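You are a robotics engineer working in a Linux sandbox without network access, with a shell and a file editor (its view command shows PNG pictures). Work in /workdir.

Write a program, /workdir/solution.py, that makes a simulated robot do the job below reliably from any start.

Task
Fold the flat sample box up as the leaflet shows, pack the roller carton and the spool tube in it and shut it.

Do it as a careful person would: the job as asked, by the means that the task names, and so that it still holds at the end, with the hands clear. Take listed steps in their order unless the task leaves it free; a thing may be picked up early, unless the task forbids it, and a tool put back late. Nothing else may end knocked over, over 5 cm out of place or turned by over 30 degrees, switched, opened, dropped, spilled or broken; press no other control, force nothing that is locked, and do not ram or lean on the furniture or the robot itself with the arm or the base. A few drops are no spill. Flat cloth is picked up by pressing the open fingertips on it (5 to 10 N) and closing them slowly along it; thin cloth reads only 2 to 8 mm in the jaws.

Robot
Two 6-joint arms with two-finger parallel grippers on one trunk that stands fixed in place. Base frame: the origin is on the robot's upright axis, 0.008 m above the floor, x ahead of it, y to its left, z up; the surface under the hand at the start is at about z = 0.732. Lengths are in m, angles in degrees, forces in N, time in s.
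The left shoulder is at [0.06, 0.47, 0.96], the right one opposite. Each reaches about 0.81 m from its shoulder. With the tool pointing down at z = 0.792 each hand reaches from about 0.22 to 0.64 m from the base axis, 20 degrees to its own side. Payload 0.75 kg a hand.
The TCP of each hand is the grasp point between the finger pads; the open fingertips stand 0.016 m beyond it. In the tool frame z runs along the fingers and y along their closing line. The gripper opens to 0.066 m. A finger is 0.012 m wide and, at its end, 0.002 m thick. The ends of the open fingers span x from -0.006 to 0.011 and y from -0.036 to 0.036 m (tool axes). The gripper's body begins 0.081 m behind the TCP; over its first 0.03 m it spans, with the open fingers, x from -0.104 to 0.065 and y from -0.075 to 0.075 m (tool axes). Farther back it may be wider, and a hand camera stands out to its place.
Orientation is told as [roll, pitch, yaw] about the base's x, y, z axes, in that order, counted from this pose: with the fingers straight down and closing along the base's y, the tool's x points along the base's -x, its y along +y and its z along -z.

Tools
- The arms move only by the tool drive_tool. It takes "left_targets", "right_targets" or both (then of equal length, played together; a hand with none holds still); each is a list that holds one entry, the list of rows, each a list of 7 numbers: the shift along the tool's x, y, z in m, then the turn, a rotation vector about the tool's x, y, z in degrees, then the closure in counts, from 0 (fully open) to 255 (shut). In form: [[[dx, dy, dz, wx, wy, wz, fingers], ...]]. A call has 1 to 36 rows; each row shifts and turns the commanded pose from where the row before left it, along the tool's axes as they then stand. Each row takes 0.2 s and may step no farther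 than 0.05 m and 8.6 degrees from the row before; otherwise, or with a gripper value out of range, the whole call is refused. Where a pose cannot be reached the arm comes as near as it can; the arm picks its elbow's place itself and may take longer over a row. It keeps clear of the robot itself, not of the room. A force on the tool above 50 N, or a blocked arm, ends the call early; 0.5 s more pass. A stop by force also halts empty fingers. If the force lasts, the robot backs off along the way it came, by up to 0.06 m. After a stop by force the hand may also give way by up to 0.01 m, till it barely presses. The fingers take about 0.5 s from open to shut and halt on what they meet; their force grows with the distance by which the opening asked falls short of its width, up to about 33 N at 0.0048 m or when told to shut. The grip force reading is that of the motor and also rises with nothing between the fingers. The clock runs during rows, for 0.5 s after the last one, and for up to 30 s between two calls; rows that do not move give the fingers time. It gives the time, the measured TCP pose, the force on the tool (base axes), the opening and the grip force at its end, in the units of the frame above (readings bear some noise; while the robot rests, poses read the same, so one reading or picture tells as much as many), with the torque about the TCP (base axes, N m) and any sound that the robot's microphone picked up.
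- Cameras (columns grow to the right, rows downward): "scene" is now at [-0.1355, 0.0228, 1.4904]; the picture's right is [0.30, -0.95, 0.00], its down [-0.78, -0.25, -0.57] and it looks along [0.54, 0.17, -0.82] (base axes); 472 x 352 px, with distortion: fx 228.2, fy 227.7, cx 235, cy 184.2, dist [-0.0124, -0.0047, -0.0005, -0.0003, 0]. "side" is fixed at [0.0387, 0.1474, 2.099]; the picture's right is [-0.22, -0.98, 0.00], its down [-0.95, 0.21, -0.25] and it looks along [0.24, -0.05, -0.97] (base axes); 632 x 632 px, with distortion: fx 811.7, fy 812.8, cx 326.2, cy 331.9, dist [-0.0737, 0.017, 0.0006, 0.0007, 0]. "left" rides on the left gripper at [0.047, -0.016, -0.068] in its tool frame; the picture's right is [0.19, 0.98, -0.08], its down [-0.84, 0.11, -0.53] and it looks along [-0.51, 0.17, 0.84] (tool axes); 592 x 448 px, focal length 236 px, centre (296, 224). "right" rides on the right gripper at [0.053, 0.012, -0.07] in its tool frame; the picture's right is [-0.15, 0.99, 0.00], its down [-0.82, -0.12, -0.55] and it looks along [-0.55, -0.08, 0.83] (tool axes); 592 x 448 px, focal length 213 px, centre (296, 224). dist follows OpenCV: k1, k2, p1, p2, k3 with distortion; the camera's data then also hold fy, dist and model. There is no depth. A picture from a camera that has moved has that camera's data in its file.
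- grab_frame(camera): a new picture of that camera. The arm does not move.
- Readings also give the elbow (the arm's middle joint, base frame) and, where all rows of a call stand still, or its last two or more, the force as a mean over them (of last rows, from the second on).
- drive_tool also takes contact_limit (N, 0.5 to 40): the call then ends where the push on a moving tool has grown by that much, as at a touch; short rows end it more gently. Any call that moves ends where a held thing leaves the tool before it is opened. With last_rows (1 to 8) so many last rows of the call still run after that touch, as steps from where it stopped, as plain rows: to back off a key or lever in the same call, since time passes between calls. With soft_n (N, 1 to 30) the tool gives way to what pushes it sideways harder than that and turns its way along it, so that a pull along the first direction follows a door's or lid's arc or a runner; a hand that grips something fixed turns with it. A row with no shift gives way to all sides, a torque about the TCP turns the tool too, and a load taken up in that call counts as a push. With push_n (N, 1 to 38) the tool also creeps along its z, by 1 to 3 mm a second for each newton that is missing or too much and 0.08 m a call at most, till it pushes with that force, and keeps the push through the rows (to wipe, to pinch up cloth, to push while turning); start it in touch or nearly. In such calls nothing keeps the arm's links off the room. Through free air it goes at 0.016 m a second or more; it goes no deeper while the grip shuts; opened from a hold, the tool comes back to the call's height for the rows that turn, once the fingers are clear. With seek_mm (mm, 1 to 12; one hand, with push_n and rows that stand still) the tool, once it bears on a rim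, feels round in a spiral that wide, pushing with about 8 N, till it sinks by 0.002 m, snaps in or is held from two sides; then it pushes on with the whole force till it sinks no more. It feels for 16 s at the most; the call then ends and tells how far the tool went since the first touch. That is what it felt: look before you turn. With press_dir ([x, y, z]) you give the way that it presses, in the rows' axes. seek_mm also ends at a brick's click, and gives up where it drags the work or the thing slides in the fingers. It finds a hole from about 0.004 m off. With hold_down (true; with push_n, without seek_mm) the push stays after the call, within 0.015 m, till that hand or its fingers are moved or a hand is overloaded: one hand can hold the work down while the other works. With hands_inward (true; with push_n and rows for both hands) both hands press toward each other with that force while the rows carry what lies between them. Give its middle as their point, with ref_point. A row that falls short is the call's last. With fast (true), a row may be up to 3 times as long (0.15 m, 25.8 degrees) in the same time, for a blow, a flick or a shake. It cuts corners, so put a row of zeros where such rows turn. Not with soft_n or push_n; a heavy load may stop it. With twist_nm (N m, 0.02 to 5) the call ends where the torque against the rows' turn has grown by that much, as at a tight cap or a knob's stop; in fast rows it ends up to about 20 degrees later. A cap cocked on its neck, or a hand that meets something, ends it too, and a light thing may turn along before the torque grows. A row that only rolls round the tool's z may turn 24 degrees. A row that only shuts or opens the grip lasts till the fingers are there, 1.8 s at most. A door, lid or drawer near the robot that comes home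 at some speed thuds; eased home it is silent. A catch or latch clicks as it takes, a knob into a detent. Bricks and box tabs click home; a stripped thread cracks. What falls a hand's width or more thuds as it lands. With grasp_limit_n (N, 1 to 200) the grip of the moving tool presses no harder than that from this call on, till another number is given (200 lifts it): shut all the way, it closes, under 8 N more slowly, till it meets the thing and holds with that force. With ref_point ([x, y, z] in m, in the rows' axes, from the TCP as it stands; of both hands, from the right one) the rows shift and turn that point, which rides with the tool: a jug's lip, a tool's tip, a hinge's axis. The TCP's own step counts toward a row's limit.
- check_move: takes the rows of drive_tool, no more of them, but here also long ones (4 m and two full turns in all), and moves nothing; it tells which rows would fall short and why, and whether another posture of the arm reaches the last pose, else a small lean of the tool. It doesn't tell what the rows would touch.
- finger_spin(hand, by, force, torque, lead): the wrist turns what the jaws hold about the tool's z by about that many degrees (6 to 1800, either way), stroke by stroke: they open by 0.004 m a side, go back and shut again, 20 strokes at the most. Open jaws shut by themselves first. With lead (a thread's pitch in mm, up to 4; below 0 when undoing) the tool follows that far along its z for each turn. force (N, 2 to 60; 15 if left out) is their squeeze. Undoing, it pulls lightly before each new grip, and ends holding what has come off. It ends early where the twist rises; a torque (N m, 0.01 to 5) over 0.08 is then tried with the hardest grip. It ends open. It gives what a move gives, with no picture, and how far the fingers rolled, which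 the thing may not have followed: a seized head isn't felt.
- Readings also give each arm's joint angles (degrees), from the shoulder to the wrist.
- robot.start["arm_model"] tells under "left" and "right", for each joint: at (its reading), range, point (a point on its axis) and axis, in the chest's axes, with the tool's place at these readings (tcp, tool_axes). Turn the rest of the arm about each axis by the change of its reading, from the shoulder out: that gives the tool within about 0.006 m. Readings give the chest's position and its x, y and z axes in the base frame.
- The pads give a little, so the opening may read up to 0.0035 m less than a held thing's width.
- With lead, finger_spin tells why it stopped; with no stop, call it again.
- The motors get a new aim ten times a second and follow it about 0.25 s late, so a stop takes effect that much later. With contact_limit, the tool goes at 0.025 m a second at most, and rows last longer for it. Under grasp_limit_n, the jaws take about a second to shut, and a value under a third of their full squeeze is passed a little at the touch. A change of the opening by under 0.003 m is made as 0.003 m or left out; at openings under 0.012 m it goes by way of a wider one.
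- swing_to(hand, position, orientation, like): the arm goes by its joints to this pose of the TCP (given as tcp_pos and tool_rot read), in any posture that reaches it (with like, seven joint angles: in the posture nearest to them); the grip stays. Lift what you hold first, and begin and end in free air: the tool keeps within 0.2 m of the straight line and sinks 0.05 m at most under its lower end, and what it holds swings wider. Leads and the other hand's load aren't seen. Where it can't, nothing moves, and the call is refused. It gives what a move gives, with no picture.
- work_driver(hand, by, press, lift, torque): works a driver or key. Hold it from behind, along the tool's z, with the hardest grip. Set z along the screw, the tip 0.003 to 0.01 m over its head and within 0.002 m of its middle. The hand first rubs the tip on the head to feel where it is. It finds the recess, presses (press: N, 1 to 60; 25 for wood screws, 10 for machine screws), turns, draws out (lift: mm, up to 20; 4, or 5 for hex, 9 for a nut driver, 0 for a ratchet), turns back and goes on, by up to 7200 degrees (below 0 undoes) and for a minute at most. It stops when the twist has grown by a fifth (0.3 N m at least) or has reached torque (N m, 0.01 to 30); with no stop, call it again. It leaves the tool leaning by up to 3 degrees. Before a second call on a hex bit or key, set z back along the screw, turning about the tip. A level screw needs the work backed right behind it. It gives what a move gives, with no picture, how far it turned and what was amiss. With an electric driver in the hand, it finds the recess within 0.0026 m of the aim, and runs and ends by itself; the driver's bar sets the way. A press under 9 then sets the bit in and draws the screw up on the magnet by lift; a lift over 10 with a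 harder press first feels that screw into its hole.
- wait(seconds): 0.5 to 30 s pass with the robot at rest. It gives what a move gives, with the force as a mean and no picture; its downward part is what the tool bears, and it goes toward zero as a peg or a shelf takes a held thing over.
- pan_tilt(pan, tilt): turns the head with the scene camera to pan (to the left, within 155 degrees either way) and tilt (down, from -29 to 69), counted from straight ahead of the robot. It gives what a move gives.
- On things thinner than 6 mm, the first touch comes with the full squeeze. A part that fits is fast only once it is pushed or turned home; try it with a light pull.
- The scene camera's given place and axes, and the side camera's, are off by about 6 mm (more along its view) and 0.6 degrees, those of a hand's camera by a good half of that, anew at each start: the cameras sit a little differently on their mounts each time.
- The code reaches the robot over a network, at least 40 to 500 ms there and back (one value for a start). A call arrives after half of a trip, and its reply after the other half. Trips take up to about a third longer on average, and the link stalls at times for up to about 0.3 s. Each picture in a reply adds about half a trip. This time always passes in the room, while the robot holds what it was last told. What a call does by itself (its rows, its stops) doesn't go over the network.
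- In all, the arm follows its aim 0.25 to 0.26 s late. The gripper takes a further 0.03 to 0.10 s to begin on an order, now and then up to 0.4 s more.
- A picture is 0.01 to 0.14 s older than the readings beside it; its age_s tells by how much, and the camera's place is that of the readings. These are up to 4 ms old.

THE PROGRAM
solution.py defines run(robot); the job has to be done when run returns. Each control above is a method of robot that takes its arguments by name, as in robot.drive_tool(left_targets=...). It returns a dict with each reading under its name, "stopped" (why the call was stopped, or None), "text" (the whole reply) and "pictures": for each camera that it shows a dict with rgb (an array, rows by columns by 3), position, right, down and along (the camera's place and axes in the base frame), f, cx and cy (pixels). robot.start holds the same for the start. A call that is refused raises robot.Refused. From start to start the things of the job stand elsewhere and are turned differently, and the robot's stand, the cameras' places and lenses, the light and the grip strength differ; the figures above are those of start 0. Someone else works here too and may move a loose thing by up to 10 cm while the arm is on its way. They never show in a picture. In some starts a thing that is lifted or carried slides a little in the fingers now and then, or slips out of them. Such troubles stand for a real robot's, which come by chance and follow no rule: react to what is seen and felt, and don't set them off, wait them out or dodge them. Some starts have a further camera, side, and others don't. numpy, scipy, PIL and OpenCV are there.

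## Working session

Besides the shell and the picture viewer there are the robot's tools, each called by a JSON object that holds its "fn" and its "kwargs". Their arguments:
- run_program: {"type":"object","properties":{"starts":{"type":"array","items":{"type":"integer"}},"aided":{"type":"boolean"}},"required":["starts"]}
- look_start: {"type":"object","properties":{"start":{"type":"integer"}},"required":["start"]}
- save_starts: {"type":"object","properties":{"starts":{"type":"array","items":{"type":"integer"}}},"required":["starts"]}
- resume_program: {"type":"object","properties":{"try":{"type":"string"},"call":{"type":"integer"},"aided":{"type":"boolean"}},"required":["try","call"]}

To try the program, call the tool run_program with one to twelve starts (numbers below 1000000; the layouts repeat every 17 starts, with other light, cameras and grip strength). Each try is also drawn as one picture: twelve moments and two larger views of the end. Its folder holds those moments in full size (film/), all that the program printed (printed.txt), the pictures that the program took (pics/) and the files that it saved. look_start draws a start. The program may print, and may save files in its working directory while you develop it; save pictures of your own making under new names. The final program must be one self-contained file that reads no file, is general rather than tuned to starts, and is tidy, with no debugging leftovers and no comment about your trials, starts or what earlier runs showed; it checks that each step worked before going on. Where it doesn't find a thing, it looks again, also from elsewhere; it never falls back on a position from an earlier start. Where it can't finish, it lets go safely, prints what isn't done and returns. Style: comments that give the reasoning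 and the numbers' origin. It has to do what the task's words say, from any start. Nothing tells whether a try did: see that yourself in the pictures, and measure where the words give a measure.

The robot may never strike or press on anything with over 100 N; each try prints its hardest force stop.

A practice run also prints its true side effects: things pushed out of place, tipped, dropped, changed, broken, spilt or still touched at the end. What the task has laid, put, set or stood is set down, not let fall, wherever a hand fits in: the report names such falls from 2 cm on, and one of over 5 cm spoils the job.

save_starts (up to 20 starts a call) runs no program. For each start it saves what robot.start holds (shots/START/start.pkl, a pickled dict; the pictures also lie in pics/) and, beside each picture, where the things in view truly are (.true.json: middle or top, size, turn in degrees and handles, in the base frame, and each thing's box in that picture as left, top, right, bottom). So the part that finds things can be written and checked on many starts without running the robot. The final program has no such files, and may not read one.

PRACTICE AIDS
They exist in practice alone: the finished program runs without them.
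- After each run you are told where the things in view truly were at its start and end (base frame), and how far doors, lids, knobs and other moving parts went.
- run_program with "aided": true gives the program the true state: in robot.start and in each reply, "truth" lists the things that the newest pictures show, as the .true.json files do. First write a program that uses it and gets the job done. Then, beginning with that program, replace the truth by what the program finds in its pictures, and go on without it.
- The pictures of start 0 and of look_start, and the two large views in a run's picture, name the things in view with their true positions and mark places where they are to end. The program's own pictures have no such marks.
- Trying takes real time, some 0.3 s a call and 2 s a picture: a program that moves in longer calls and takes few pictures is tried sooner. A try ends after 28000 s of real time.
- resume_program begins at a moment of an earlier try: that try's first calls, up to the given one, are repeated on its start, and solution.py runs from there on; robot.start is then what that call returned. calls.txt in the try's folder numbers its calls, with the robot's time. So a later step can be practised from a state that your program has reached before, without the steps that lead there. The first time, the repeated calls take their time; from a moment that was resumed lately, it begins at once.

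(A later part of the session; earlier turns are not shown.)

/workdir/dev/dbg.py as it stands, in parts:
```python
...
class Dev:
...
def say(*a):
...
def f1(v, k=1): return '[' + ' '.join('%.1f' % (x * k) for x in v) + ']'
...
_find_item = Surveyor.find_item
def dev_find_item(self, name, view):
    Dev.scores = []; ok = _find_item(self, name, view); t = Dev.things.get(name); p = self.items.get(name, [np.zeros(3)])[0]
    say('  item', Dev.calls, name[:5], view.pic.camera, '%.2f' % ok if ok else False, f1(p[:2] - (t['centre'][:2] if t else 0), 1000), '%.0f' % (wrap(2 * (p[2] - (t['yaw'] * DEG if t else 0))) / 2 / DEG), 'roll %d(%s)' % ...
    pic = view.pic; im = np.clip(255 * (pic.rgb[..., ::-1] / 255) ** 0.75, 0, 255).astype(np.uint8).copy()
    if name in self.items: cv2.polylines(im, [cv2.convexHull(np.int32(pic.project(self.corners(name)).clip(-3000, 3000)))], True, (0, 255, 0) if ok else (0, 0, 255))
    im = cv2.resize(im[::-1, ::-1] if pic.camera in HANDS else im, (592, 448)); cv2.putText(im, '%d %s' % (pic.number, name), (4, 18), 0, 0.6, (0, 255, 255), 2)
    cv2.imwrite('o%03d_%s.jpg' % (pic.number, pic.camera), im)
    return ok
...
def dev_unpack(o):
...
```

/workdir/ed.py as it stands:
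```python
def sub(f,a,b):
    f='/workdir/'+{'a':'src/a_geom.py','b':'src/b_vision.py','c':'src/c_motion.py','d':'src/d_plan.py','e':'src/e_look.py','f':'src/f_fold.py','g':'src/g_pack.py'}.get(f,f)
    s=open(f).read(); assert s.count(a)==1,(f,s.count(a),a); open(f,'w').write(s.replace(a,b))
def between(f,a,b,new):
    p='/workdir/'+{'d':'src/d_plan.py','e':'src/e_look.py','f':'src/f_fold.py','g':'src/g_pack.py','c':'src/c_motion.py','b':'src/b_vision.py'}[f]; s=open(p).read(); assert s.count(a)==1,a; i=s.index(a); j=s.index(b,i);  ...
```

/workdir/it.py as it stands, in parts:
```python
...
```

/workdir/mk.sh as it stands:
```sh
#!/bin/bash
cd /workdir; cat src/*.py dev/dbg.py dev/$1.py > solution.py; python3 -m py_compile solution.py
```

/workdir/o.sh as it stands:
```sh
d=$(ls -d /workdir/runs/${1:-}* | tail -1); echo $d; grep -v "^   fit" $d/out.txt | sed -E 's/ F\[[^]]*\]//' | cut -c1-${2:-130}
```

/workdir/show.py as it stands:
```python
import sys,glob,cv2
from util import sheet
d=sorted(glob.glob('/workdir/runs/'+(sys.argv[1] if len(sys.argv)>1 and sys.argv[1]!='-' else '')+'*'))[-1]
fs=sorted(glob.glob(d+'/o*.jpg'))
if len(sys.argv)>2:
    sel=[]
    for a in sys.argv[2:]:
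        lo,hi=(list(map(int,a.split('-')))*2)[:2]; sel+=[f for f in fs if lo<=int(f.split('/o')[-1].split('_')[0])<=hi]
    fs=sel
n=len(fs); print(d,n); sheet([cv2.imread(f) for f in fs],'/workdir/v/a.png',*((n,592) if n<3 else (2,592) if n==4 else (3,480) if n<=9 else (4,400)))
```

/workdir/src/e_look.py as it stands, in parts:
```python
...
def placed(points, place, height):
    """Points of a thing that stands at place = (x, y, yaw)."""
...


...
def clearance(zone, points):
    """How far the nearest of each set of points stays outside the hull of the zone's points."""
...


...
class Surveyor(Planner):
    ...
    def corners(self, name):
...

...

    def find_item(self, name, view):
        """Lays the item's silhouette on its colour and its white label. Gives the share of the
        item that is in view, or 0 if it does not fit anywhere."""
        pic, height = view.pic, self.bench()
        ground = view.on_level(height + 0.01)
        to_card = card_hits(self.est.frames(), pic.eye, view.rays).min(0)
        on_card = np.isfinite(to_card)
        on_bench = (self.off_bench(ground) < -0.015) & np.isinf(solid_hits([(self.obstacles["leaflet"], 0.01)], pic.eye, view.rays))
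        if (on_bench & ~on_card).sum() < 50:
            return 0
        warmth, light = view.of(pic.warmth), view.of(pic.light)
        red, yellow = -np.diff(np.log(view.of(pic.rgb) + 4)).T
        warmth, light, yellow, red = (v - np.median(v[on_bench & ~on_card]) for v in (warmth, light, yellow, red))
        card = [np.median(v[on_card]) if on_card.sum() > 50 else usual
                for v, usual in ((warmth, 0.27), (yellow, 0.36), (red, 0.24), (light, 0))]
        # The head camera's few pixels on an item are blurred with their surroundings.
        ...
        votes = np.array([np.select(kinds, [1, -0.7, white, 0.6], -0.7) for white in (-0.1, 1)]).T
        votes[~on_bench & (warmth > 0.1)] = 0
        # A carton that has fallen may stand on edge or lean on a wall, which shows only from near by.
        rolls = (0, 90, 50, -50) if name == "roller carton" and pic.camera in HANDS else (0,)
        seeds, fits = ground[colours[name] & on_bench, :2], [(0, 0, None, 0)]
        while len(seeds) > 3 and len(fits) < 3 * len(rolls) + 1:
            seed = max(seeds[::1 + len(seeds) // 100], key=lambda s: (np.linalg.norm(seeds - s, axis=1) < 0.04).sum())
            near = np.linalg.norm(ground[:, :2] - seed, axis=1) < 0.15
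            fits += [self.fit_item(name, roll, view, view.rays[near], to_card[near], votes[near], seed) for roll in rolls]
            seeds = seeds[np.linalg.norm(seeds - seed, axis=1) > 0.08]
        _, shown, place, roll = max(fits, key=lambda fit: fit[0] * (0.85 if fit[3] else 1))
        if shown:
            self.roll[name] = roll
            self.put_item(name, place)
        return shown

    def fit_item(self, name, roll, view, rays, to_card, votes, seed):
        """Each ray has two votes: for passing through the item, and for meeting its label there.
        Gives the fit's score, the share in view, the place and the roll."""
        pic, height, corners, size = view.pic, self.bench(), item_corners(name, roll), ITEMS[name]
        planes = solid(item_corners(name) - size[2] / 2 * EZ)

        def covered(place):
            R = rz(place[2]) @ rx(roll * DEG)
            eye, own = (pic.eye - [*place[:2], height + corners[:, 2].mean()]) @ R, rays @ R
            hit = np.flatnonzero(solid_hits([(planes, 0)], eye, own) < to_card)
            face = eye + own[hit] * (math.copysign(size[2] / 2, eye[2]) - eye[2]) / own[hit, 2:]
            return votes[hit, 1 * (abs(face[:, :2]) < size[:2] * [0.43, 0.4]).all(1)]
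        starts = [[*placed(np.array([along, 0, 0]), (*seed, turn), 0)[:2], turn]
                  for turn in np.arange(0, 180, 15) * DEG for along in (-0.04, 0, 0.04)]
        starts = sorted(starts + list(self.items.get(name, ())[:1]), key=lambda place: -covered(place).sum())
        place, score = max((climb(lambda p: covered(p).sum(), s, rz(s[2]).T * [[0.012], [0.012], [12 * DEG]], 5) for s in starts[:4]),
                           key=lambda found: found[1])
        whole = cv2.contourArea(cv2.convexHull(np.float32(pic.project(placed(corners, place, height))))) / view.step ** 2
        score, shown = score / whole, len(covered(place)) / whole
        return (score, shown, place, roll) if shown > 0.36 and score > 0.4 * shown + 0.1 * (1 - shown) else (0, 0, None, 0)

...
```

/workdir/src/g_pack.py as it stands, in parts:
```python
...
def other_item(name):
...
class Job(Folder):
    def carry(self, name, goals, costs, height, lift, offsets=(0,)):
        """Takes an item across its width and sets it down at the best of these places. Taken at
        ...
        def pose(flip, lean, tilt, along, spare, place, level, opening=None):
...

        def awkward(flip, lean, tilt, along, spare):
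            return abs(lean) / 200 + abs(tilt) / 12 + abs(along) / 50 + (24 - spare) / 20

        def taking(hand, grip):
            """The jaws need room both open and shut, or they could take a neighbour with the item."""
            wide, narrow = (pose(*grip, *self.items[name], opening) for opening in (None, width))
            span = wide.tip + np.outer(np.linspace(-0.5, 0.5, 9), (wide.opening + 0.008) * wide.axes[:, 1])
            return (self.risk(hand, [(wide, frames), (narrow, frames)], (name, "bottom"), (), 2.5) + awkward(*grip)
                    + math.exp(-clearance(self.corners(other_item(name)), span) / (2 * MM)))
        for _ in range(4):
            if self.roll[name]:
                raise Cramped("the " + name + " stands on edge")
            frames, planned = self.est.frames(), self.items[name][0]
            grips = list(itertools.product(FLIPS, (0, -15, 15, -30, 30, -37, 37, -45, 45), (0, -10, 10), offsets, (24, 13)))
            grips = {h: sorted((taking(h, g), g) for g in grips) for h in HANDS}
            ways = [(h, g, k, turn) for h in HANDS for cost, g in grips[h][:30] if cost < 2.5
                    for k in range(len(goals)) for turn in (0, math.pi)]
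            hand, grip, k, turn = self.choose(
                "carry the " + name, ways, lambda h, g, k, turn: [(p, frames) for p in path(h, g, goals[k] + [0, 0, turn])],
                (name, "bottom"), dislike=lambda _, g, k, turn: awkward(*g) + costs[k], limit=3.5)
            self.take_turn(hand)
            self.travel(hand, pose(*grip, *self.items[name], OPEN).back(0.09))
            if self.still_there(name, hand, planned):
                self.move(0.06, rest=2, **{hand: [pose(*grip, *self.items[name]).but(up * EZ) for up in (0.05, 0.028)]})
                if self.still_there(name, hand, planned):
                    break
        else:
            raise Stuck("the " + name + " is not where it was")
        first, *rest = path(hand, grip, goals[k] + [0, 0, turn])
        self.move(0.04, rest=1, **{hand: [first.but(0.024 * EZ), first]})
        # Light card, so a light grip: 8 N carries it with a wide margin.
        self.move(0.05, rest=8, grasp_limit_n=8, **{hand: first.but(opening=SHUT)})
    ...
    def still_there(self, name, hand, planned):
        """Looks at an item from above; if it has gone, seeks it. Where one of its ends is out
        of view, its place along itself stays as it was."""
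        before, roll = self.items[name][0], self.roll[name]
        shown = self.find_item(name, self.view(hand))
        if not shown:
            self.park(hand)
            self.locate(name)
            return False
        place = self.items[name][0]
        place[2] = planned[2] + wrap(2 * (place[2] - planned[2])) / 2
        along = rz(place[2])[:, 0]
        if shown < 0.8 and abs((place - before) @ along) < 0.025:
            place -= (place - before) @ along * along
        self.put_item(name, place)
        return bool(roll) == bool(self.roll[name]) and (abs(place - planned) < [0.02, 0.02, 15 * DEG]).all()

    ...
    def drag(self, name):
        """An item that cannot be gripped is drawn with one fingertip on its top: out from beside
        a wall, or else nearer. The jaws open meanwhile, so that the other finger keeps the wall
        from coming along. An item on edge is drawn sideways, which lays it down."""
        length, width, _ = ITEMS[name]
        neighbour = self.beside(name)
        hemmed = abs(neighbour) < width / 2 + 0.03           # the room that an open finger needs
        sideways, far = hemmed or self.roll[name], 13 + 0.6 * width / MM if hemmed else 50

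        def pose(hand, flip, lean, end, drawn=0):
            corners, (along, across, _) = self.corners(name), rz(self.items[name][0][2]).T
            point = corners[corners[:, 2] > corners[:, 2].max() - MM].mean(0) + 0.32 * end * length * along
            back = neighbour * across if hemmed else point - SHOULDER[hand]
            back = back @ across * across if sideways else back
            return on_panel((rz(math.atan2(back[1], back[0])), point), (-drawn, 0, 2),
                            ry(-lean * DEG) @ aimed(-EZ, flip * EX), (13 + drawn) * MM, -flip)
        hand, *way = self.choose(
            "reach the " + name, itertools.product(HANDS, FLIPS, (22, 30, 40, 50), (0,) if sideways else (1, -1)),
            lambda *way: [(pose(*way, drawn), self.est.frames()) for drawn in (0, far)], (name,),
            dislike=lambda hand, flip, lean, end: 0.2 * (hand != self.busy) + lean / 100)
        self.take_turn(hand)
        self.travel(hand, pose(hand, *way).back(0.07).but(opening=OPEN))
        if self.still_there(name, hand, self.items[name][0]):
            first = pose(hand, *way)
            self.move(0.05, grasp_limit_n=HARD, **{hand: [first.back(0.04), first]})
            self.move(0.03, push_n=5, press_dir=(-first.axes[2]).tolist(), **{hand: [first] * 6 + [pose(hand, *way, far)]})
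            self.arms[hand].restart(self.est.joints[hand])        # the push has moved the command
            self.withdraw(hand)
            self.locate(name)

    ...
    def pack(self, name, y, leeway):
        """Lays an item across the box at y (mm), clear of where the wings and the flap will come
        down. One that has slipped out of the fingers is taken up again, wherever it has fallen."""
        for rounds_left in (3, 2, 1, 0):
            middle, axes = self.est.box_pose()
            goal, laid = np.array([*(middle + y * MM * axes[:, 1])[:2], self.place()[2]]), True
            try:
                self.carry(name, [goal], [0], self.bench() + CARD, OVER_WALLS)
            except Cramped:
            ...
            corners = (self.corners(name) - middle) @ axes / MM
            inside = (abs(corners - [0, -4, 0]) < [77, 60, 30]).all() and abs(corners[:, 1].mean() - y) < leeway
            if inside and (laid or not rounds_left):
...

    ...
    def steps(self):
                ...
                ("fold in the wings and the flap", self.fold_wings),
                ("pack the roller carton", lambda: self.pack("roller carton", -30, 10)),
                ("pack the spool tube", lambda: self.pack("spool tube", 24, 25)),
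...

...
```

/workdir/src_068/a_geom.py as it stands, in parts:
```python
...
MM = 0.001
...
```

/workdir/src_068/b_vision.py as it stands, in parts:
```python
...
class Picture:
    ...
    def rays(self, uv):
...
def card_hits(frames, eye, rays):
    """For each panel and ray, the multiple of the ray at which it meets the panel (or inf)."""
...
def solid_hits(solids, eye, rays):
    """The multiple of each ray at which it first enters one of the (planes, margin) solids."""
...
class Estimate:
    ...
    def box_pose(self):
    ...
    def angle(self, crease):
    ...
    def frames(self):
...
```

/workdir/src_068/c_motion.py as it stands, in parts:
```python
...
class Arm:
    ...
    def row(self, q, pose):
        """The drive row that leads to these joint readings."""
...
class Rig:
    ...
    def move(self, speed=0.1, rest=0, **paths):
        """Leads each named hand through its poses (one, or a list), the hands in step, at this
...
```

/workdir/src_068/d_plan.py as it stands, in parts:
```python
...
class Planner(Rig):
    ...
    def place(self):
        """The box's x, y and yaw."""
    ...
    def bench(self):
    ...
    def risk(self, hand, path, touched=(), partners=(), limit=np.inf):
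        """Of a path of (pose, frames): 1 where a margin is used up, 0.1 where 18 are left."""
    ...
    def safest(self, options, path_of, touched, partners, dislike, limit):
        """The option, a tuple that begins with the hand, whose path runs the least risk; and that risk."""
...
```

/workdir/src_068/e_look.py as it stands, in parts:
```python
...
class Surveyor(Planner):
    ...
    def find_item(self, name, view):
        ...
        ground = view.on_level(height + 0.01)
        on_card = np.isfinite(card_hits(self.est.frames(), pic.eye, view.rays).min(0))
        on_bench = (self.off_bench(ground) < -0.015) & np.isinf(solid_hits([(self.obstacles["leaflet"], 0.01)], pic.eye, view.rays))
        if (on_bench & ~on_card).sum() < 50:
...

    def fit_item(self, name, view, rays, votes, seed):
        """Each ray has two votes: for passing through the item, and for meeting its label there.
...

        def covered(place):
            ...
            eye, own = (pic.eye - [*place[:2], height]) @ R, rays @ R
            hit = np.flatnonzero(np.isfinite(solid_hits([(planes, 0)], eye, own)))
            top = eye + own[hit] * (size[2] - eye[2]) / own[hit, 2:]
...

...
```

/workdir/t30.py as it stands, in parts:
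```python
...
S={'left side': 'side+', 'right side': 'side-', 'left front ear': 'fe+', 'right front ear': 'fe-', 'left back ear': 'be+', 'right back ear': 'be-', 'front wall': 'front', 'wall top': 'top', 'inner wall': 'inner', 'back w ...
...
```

{"fn": "resume_program", "kwargs": {"try": "067_start67", "call": 382, "aided": true}}

```text
start 67: the program ran to its end; ended at 1198 s after 119 calls; force stops 0; side effects: none; picture: runs/073_start67/film.png
truly, at the start (base frame, m): flat sample box middle [0.368, -0.004, 0.751], turned -162.0 degrees; roller carton middle [0.425, 0.213, 0.76], turned 137.0 degrees; flat sample box inside top [0.368, -0.005, 0.753], turned -162.0 degrees; spool tube middle [0.297, 0.218, 0.761], turned -178.0 degrees; flat sample box back wall middle [0.398, -0.097, 0.751], turned to -0.0 degrees (shut 90.0, open 0.0); flat sample box right side middle [0.262, -0.038, 0.751], turned to 0.0 degrees (shut 90.0, open 0.0); flat sample box right back ear middle [0.292, -0.131, 0.751], turned to 0.0 degrees (shut 90.0, open 0.0); flat sample box front wall middle [0.337, 0.09, 0.751], turned to -0.0 degrees (shut 90.0, open 0.0); flat sample box left side middle [0.473, 0.03, 0.751], turned to 0.0 degrees (shut 90.0, open 0.0); flat sample box left back ear middle [0.503, -0.063, 0.751], turned to 0.0 degrees (shut 90.0, open 0.0); flat sample box right front ear middle [0.232, 0.058, 0.751], turned to -0.0 degrees (shut 90.0, open 0.0); flat sample box lid middle [0.426, -0.186, 0.751], turned to 0.0 degrees (shut 90.0, open 0.0); flat sample box wall top middle [0.329, 0.116, 0.751], turned to -0.0 degrees (shut 90.0, open 0.0); flat sample box right lid wing middle [0.332, -0.219, 0.751], turned to 0.0 degrees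 (shut 90.0, open 0.0); flat sample box inner wall middle [0.321, 0.142, 0.751], turned to 0.0 degrees (shut 90.0, open 0.0); flat sample box left front ear middle [0.442, 0.125, 0.751], turned to -0.0 degrees (shut 90.0, open 0.0)
truly, at the end (base frame, m): flat sample box middle [0.4, 0.017, 0.751], turned 173.0 degrees; roller carton middle [0.395, -0.014, 0.763], turned 172.0 degrees; flat sample box inside top [0.4, 0.015, 0.753], turned 173.0 degrees; spool tube middle [0.396, 0.021, 0.765], turned 172.0 degrees; flat sample box lid flap middle [0.375, -0.191, 0.898], turned to 50.0 degrees (shut 90.0, open 0.0); flat sample box right lid wing middle [0.295, -0.122, 0.845], turned to 72.3 degrees (shut 90.0, open 0.0); flat sample box lid middle [0.381, -0.143, 0.83], turned to 3.3 degrees (shut 90.0, open 0.0); flat sample box left lid wing middle [0.469, -0.143, 0.845], turned to 72.5 degrees (shut 90.0, open 0.0); flat sample box right back ear middle [0.332, -0.048, 0.776], turned to 85.8 degrees (shut 90.0, open 0.0); flat sample box back wall middle [0.389, -0.075, 0.767], turned to 40.5 degrees (shut 90.0, open 0.0); flat sample box left back ear middle [0.45, -0.062, 0.775], turned to 86.3 degrees (shut 90.0, open 0.0); flat sample box right side middle [0.314, 0.027, 0.776], turned to 89.7 degrees (shut 90.0, open 0.0); flat sample box wall top middle [0.409, 0.087, 0.8], turned to 88.0 degrees (shut 90.0, open 0.0)
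truly, parts that move: flat sample box back wall turns from 90 (shut) to 0 (open) degrees: -0 at the start, -0 to 42.5 on the way, 40.5 at the end; flat sample box right side turns from 90 (shut) to 0 (open) degrees: 0 at the start, 0 to 89.8 on the way, 89.7 at the end; flat sample box right back ear turns from 90 (shut) to 0 (open) degrees: 0 at the start, 0 to 86.1 on the way, 85.8 at the end; flat sample box front wall turns from 90 (shut) to 0 (open) degrees: -0 at the start, -0 to 89.4 on the way, 89.4 at the end; flat sample box left side turns from 90 (shut) to 0 (open) degrees: 0 at the start, 0 to 90.2 on the way, 90.1 at the end; flat sample box left back ear turns from 90 (shut) to 0 (open) degrees: 0 at the start, 0 to 86.5 on the way, 86.3 at the end; flat sample box right front ear turns from 90 (shut) to 0 (open) degrees: -0 at the start, -0 to 89.6 on the way, 89.6 at the end; flat sample box lid turns from 90 (shut) to 0 (open) degrees: 0 at the start, 0 to 3.7 on the way, 3.3 at the end
FAILED 11
```

```bash
cd /workdir && python3 it.py
```

```text
/workdir/runs/073_start67

STEP 10 pack the roller carton [carry l] 384:l 0 (89 330 9 y5 t0); 386:l 0 ; 396:l 0 (-2 -30 12 y-1 t0); 
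STEP 11 pack the spool tube [carry l] 399:l 0 (-88 298 10 y36 t0); 401:l 0 ; 
DROP 0 60 0 [reach r] 416:r 0 (2 50 14 y0 t90); 422:s 0 (1 48 14 y0 t90); 426:l 0 ; [reach r] 429:r 0 ; 435:s 0 (-3 13 14 y2 t90); 439:l 0 ; [carry l] 441:l 0 ; 443:l 0 ; 
MISHAP 446 the spool tube is not in the fingers @ pack>carry [carry l] 454:l 0 (-5 9 14 y2 t90); 456:l 0 ; 
MISHAP 459 the spool tube is not in the fingers @ pack>carry [carry l] 467:l 0 (-4 6 14 y0 t90); 469:l 0 ; 
MISHAP 471 the spool tube is not in the fingers @ pack>carry [carry l] 480:l 0 (-5 4 14 y-1 t90); 482:l 0 ; 
MISHAP 484 the spool tube is not in the fingers @ pack>carry [carry l] 493:l 0 (-4 3 14 y-1 t90); 495:l 0 ; 
MISHAP 497 the spool tube is not in the fingers @ pack>carry 
FAILED the spool tube is not in the fingers
```

```bash
cd /workdir && grep -v "^   fit" runs/073_start67/out.txt | sed -n '/^415 /,/^421 /p;/^428 /,/^433 /p;/item 439/,/^447 /p;/item 454/,/^460 /p' | cut -c1-120; python3 show.py 073 441-443 456 469
```

```text
415 dr t987 R b[2.1 8.4 79.0] e[-1.2 1.5 3.6] F[-1.5 -2.6 1.3] w66.0   
  item 416 spool right 0.81 [-0.4 9.7] 1 roll 0(90) 0.54 0.53
417 dr t990 R b[9.6 68.2 40.9] e[5.2 1.8 10.4] F[-2.9 -4.8 5.8] w12.9 box [388 12 751] -5 t0  
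418 dr t993 R b[5.1 49.7 34.3] e[0.1 1.8 -6.7] F[2.9 3.1 -3.2] w40.6   
419 dr t995 R b[7.7 12.7 88.5] e[1.7 3.1 15.4] F[2.7 3.1 -3.8] w40.6   
420 sw t996 R b[4.3 6.7 84.2] e[-3.4 -5.9 -4.3] F[0.9 1.6 -2.2] w40.6   
421 dr t999 R b[-159.0 -316.0 223.7] e[0.6 -1.3 -4.4] F[1.6 1.6 0.3] w63.7   
428 dr t1017 R b[-1.4 26.9 95.2] e[2.0 0.8 2.4] F[-2.2 -3.4 0.1] w63.7   
  item 429 spool right 0.99 [0.0 -0.7] -2 roll 0(90) 0.58 0.58
430 dr t1020 R b[-0.1 55.3 29.5] e[1.4 -0.9 1.5] F[-3.1 -4.7 0.7] w12.5   
431 dr t1022 R b[-2.3 48.0 33.5] e[-0.5 6.5 0.4] F[3.2 6.5 2.5] w39.6 box [390 24 751] -7 t0  
432 dr t1024 R b[-0.6 20.4 85.2] e[1.5 -2.4 5.8] F[2.6 5.2 -2.3] w40.3   
433 sw t1025 R b[-2.5 18.3 90.0] e[-0.4 -4.5 10.6] F[-3.0 -4.0 0.5] w40.3   
  item 439 spool left 1.00 [-3.1 -5.5] -1 roll 0(90) 0.87
  plan carry the spool tube left (1, 0, 0, 0, 24) 0 0 | roller carton=10 card=14 0s
440 dr t1046 L b[-2.4 11.3 96.2] e[-0.5 -0.1 -1.3] F[-0.6 0.2 0.8] w66.0   
  item 441 spool left 0.99 [-3.8 -5.1] -0 roll 0(90) 0.92 0.92
442 dr t1049 L b[-1.6 12.3 35.6] e[1.1 0.6 0.1] F[0.3 -0.4 1.2] w47.9  fe-=90 
  item 443 spool left 0.96 [-2.3 -5.3] -0 roll 0(90) 0.89 0.89
444 dr t1052 L b[1.6 7.9 19.5] e[2.8 -3.9 12.0] F[-5.8 6.5 17.0] w46.9   
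445 dr t1059 L b[0.8 2.1 19.9] e[2.0 -9.7 12.4] F[-1.0 0.2 13.4] w26.1   
446 dr t1062 L b[-0.2 10.2 70.5] e[1.0 -1.6 2.0] F[0.5 -0.0 -2.0] w4.3 box [391 27 751] -7 t0  
MISHAP 446 the spool tube is not in the fingers @ pack>carry
447 dr t1064 L b[-1.1 11.0 137.8] e[0.1 -0.8 -0.7] F[0.9 -0.7 -2.3] w28.1   
  item 454 spool left 0.96 [-0.8 -5.1] -1 roll 0(90) 0.92 0.92
455 dr t1085 L b[0.1 9.3 36.6] e[0.9 1.0 1.1] F[0.4 -0.2 1.5] w47.9   
  item 456 spool left 0.93 [-1.5 -4.3] 0 roll 0(90) 0.88 0.88
457 dr t1088 L b[1.6 6.3 20.1] e[3.2 -2.7 12.6] F[-2.8 3.1 15.0] w46.9 box [393 24 751] -7 t0  
458 dr t1095 L b[1.0 0.7 19.9] e[2.6 -8.3 12.4] F[1.1 -2.0 13.4] w28.4 box [392 27 751] -7 t0  
459 dr t1097 L b[-1.8 7.4 70.7] e[-0.2 -1.6 2.2] F[2.1 -1.0 -2.5] w0.0 box [390 30 751] -7 t0  
MISHAP 459 the spool tube is not in the fingers @ pack>carry
460 dr t1100 L b[-2.1 7.8 139.1] e[-0.5 -1.2 0.6] F[1.4 -1.6 -1.7] w24.1   
/workdir/runs/073_start67 4
```

View /workdir/v/a.png

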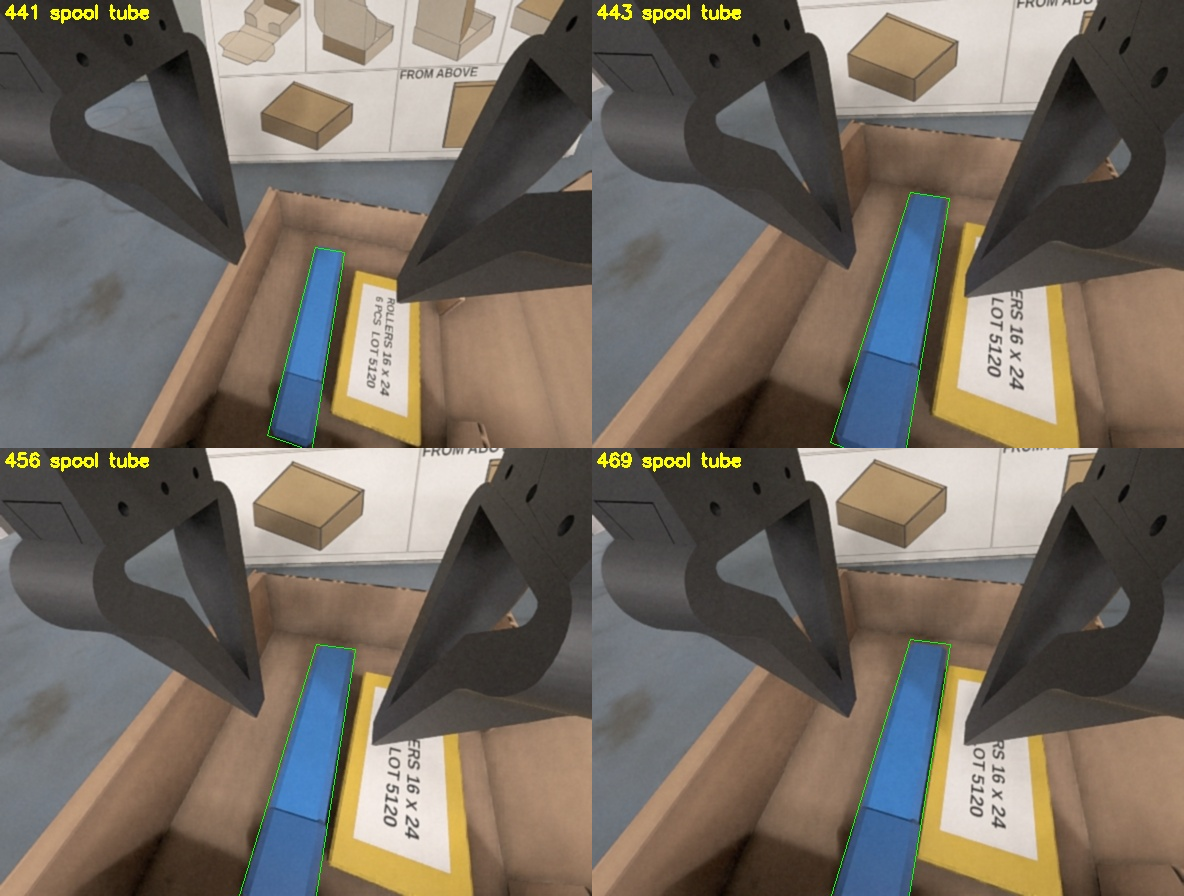

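```bash
cd /workdir && cat > e1.py <<'EOF'
from ed import *
sub('e','''        to_card = card_hits(self.est.frames(), pic.eye, view.rays).min(0)
        on_card = np.isfinite(to_card)
''','''        on_card = np.isfinite(card_hits(self.est.frames(), pic.eye, view.rays).min(0))
''')
sub('e','view.rays[near], to_card[near], ','view.rays[near], ')
sub('e','view, rays, to_card, votes','view, rays, votes')
sub('e','np.flatnonzero(solid_hits([(planes, 0)], eye, own) < to_card)','np.flatnonzero(np.isfinite(solid_hits([(planes, 0)], eye, own)))')
sub('g','''        """Looks at an item from above; if it has gone, seeks it. Where one of its ends is out
        of view, its place along itself stays as it was."""
        before, roll = self.items[name][0], self.roll[name]
        shown = self.find_item(name, self.view(hand))
''','''        """Looks at an item, and for the other, from above; if it has gone, seeks it. Where one
        of its ends is out of view, its place along itself stays as it was."""
        before, roll, view = self.items[name][0], self.roll[name], self.view(hand)
        self.find_item(other_item(name), view, least=0.7)
        shown = self.find_item(name, view)
''')
sub('e','''    def find_item(self, name, view):
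        """Lays the item's silhouette on its colour and its white label. Gives the share of the
        item that is in view, or 0 if it does not fit anywhere."""''','''    def find_item(self, name, view, least=0.0):
        """Lays the item's silhouette on its colour and its white label. Gives the share of the
        item that is in view, or 0 if it does not fit anywhere; under the least, nothing is noted."""''')
sub('e','''        if shown:
            self.roll''','''        if shown > least:
            self.roll''')
sub('g','''            if self.still_there(name, hand, planned):
                self.move(0.06''','''            if self.still_there(name, hand, planned) and taking(hand, grip) < 4:
                self.move(0.06''')
sub('g','(name, "bottom"), (), 2.5) + awkward(*grip)','(name, "bottom"), (), 4) + awkward(*grip)')
sub('g','13 + 0.6 * width / MM','8 + 0.6 * width / MM')
sub('g','dislike=lambda _, g, k, turn: awkward(*g) + costs[k]','dislike=lambda _, g, k, turn: awkward(g) + costs[k]')
between('g','        def awkward(','        for _ in range(4):\n            if self.roll','''        def awkward(grip):
            """The plainer a grip the better, and no fingertip is to come down on the other item."""
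            _, lean, tilt, along, spare = grip
            span = placed(np.linspace((along * MM, -0.5, 0), (along * MM, 0.5, 0), 9) * [1, width + (spare + 8) * MM, 1], *self.items[name])
            gap = clearance(self.corners(other_item(name)), span)
            return abs(lean) / 200 + abs(tilt) / 12 + abs(along) / 50 + (24 - spare) / 20 + math.exp(-gap / (2 * MM))

        def taking(hand, grip):
            """The jaws need room both open and shut, or they could take a wall with the item."""
            poses = [(pose(*grip, *self.items[name], opening), frames) for opening in (None, width)]
            return self.risk(hand, poses, (name, "bottom"), (), 4) + awkward(grip)
''')
sub('dev/dbg.py','def dev_find_item(self, name, view):\n','def dev_find_item(self, name, view, least=0):\n    if least:\n        ok = _find_item(self, name, view, least); t = Dev.things.get(name); e = self.items[name][0][:2] - t["centre"][:2] if t else [0]\n        if ok > least and np.linalg.norm(e) > 0.012: say("  OTHER", name, ok, f1(e, 1000))\n        return ok\n')
EOF
python3 e1.py; ./mk.sh full; cat > t40.py <<'EOF'
import glob,pickle,time,numpy as np,solution as S
S.say=lambda *a:None
class Done(Exception): pass
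seen=set()
for f in sorted(glob.glob('ck/06[0-7]*.pkl'))[::-1]:
    c=pickle.load(open(f,'rb')); n=int(f.split('start')[1].split('_')[0])
    if c[2]!=10 or n in seen: continue
    seen.add(n); row=[]; t0=time.time()
    for name,y in (('roller carton',14),('roller carton',-27),('roller carton',-33),('spool tube',24)):
        j=S.dev_unpack(pickle.load(open(f,'rb'))[3]); j.roll=dict.fromkeys(S.ITEMS,0)
        def ch(what,options,path_of,touched=(),partners=(),dislike=None,limit=2.5):
            b,r=j.safest(options,path_of,touched,partners,dislike,limit); raise Done('%s%4d%4d%3d %.1f'%(b[0][0],b[1][1],b[1][2],b[1][4],r) if b else '   CRAMPED      ')
        j.choose=ch; m,A=j.est.box_pose()
        try: j.carry(name,[np.array([*(m+y*.001*A[:,1])[:2],j.place()[2]])],[0],j.bench()+.003,.064)
        except Done as e: row.append(str(e))
    print(n,'back %.0f'%j.est.angle('back'),' | '.join(row),'%.1fs'%(time.time()-t0))
EOF
python3 t40.py
```

```text
71 back 40 l   0   0 24 0.3 | l  15   0 24 0.3 | l  15   0 24 0.4 | l   0   0 24 0.2 1.6s
70 back 44 l   0   0 24 0.3 | l  15   0 24 0.4 | l  15   0 24 0.4 | l  15   0 24 0.5 1.3s
69 back 45 l   0   0 24 0.3 | l   0   0 24 0.4 | l   0   0 24 0.6 | l   0   0 24 0.2 1.5s
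68 back 43 l   0   0 24 0.3 | l  15   0 24 0.5 | l  15   0 24 0.5 | l   0   0 24 0.3 1.7s
67 back 44 l   0   0 24 0.3 | l -15   0 24 0.4 | l -15   0 24 0.4 | l   0   0 24 0.2 1.5s
66 back 42 l   0   0 24 0.3 | l   0   0 24 0.3 | l  15   0 24 0.3 | l   0   0 24 0.2 1.3s
62 back 43 l   0   0 24 0.3 | l -15   0 24 0.4 | l -15   0 24 0.4 | l   0   0 24 0.2 1.5s
58 back 42 l  15 -10 24 1.1 | l   0 -10 24 1.1 | l   0 -10 24 1.1 | l   0   0 24 0.2 1.2s
63 back 43 l   0   0 24 0.3 | l -15   0 24 0.7 | l -15   0 24 0.7 | l   0   0 24 0.2 1.6s
60 back 43 l   0   0 24 0.3 | l  15   0 24 0.3 | l  15   0 24 0.3 | l   0   0 24 0.2 1.3s
57 back 42 l   0   0 24 0.3 | l  15   0 24 0.3 | l  15   0 24 0.4 | l   0   0 24 0.2 1.4s
56 back 42 r -37   0 24 3.4 | r -37 -10 24 2.6 | r -37 -10 24 2.8 | l   0   0 24 0.2 0.9s
55 back 40 l   0   0 24 0.3 | l  15   0 24 0.3 | l  15   0 24 0.4 | l   0   0 24 0.2 1.4s
37 back 41 l   0   0 24 0.3 | l  15   0 24 0.3 | l  15   0 24 0.4 | l   0   0 24 0.2 1.5s
53 back 42 l   0   0 24 0.4 | l -15   0 24 0.4 | l -15   0 24 0.4 | l   0   0 24 0.3 1.4s
52 back 40 l   0   0 24 0.3 | l   0   0 24 0.3 | l   0   0 24 0.5 | l   0   0 24 0.2 1.6s
51 back 43 l   0   0 24 0.3 | l -15   0 24 0.5 | l -15   0 24 0.5 | l   0   0 24 0.3 1.7s
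42 back 43 l   0   0 24 0.3 | l -15   0 24 0.4 | l -15   0 24 0.5 | l   0   0 24 0.2 1.4s
35 back 40 l   0   0 24 0.3 | l   0   0 24 0.4 | l -15   0 24 0.7 | l   0   0 24 0.2 1.5s
10 back 43 l   0   0 24 0.3 | l -15   0 24 0.4 | l -15   0 24 0.4 | l   0   0 24 0.3 1.5s
```

```bash
cd /workdir && sed -i 's/self.pack("roller carton", -30, 10)/self.pack("roller carton", -32, 12)/; s/abs(corners - \[0, -4, 0\]) < \[77, 60, 30\]/abs(corners - [0, -5, 0]) < [77, 61, 30]/' src/g_pack.py; ./mk.sh drop
```

```text
(no output)
```

{"fn": "resume_program", "kwargs": {"try": "067_start67", "call": 382, "aided": true}}

```text
start 67: the program ran to its end; ended at 1469 s after 218 calls; force stops 0; side effects: sample tube was dropped, not set down; spool tube was let fall 6 cm into its place; picture: runs/074_start67/film.png
truly, at the start (base frame, m): flat sample box middle [0.368, -0.004, 0.751], turned -162.0 degrees; roller carton middle [0.425, 0.213, 0.76], turned 137.0 degrees; flat sample box inside top [0.368, -0.005, 0.753], turned -162.0 degrees; spool tube middle [0.297, 0.218, 0.761], turned -178.0 degrees; flat sample box back wall middle [0.398, -0.097, 0.751], turned to -0.0 degrees (shut 90.0, open 0.0); flat sample box right side middle [0.262, -0.038, 0.751], turned to 0.0 degrees (shut 90.0, open 0.0); flat sample box right back ear middle [0.292, -0.131, 0.751], turned to 0.0 degrees (shut 90.0, open 0.0); flat sample box front wall middle [0.337, 0.09, 0.751], turned to -0.0 degrees (shut 90.0, open 0.0); flat sample box left side middle [0.473, 0.03, 0.751], turned to 0.0 degrees (shut 90.0, open 0.0); flat sample box left back ear middle [0.503, -0.063, 0.751], turned to 0.0 degrees (shut 90.0, open 0.0); flat sample box right front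 ear middle [0.232, 0.058, 0.751], turned to -0.0 degrees (shut 90.0, open 0.0); flat sample box lid middle [0.426, -0.186, 0.751], turned to 0.0 degrees (shut 90.0, open 0.0); flat sample box wall top middle [0.329, 0.116, 0.751], turned to -0.0 degrees (shut 90.0, open 0.0); flat sample box right lid wing middle [0.332, -0.219, 0.751], turned to 0.0 degrees (shut 90.0, open 0.0); flat sample box inner wall middle [0.321, 0.142, 0.751], turned to 0.0 degrees (shut 90.0, open 0.0); flat sample box left front ear middle [0.442, 0.125, 0.751], turned to -0.0 degrees (shut 90.0, open 0.0)
truly, at the end (base frame, m): flat sample box middle [0.364, 0.018, 0.751], turned 163.0 degrees; roller carton middle [0.352, -0.01, 0.763], turned -16.0 degrees; flat sample box inside top [0.364, 0.016, 0.753], turned 163.0 degrees; flat sample box right back ear middle [0.287, -0.032, 0.776], turned to 89.4 degrees (shut 90.0, open 0.0); flat sample box back wall middle [0.342, -0.054, 0.776], turned to 87.4 degrees (shut 90.0, open 0.0); flat sample box left back ear middle [0.401, -0.067, 0.775], turned to 89.4 degrees (shut 90.0, open 0.0); flat sample box lid middle [0.362, 0.011, 0.798], turned to 93.7 degrees (shut 90.0, open 0.0); flat sample box right lid wing middle [0.284, 0.038, 0.78], turned to 87.8 degrees (shut 90.0, open 0.0); flat sample box right side middle [0.281, 0.043, 0.776], turned to 89.7 degrees (shut 90.0, open 0.0); flat sample box left lid wing middle [0.442, -0.01, 0.78], turned to 87.8 degrees (shut 90.0, open 0.0); flat sample box left side middle [0.447, -0.007, 0.776], turned to 90.1 degrees (shut 90.0, open 0.0); flat sample box wall top middle [0.385, 0.086, 0.8], turned to 87.9 degrees (shut 90.0, open 0.0); flat sample box front wall middle [0.386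, 0.089, 0.776], turned to 89.4 degrees (shut 90.0, open 0.0)
truly, parts that move: flat sample box back wall turns from 90 (shut) to 0 (open) degrees: -0 at the start, -0 to 90.5 on the way, 87.4 at the end; flat sample box right side turns from 90 (shut) to 0 (open) degrees: 0 at the start, 0 to 89.8 on the way, 89.7 at the end; flat sample box right back ear turns from 90 (shut) to 0 (open) degrees: 0 at the start, 0 to 90.1 on the way, 89.4 at the end; flat sample box front wall turns from 90 (shut) to 0 (open) degrees: -0 at the start, -0 to 89.4 on the way, 89.4 at the end; flat sample box left side turns from 90 (shut) to 0 (open) degrees: 0 at the start, 0 to 90.2 on the way, 90.1 at the end; flat sample box left back ear turns from 90 (shut) to 0 (open) degrees: 0 at the start, 0 to 90 on the way, 89.4 at the end; flat sample box right front ear turns from 90 (shut) to 0 (open) degrees: -0 at the start, -0 to 89.6 on the way, 89.6 at the end; flat sample box lid turns from 90 (shut) to 0 (open) degrees: 0 at the start, 0 to 93.7 on the way, 93.7 at the end
DONE
```

```bash
cd /workdir && python3 it.py; ./o.sh | grep OTHER
```

```text
/workdir/runs/074_start67

STEP 10 pack the roller carton [carry l] 384:l 0 (89 330 9 y5 t0); 386:l 0 ; 
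MISHAP 389 stopped in row 6 (left hand): the held thing left the tool; the commanded pose is now the measured one @ pack>carry>drop_move>move>drive [carry l] 398:l 0 (88 329 9 y5 t0); 400:l 0 ; 411:l 0 (-3 -28 12 y0 t0); 
STEP 11 pack the spool tube [carry l] 414:l 0 (-88 298 10 y36 t0); 416:l 0 ; 
DROP 0 60 0 [carry l] 430:l 0 (4 41 14 y-9 t90); [reach r] 434:r 0 ; 440:s 0 (-1 18 14 y-7 t90); 444:l 0 ; [carry l] 446:l 0 ; 448:l 0 ; 
DROP 0 52 0 [reach r] 463:r 0 (-8 53 14 y0 t90); 469:s 0 (-9 38 13 y0 t180); 473:l 0 ; [carry l] 475:l 0 ; 477:l 0 ; 
DROP 0 82 0 [reach l] 491:l 0 (2 149 10 y-2 t0); 495:l 0 ; [carry l] 497:l 0 ; 499:l 0 ; 
DROP 0 71 0 [carry l] 513:l 0 (0 86 11 y0 t90); [reach l] 515:l 0 ; 521:s 0 (-1 107 15 y0 t138); 525:l 0 ; [carry l] 527:l 0 ; 529:l 0 ; 
DROP 0 30 0 [carry l] 543:l 0 (0 32 13 y0 t180); 545:l 0 ; 555:l 0 (3 28 13 y0 t180); 
STEP 12 shut the lid [reach l] 
DONE 6 back=87 lid=94 flap=86 wing+=88 wing-=88 top=88 inner=91
```

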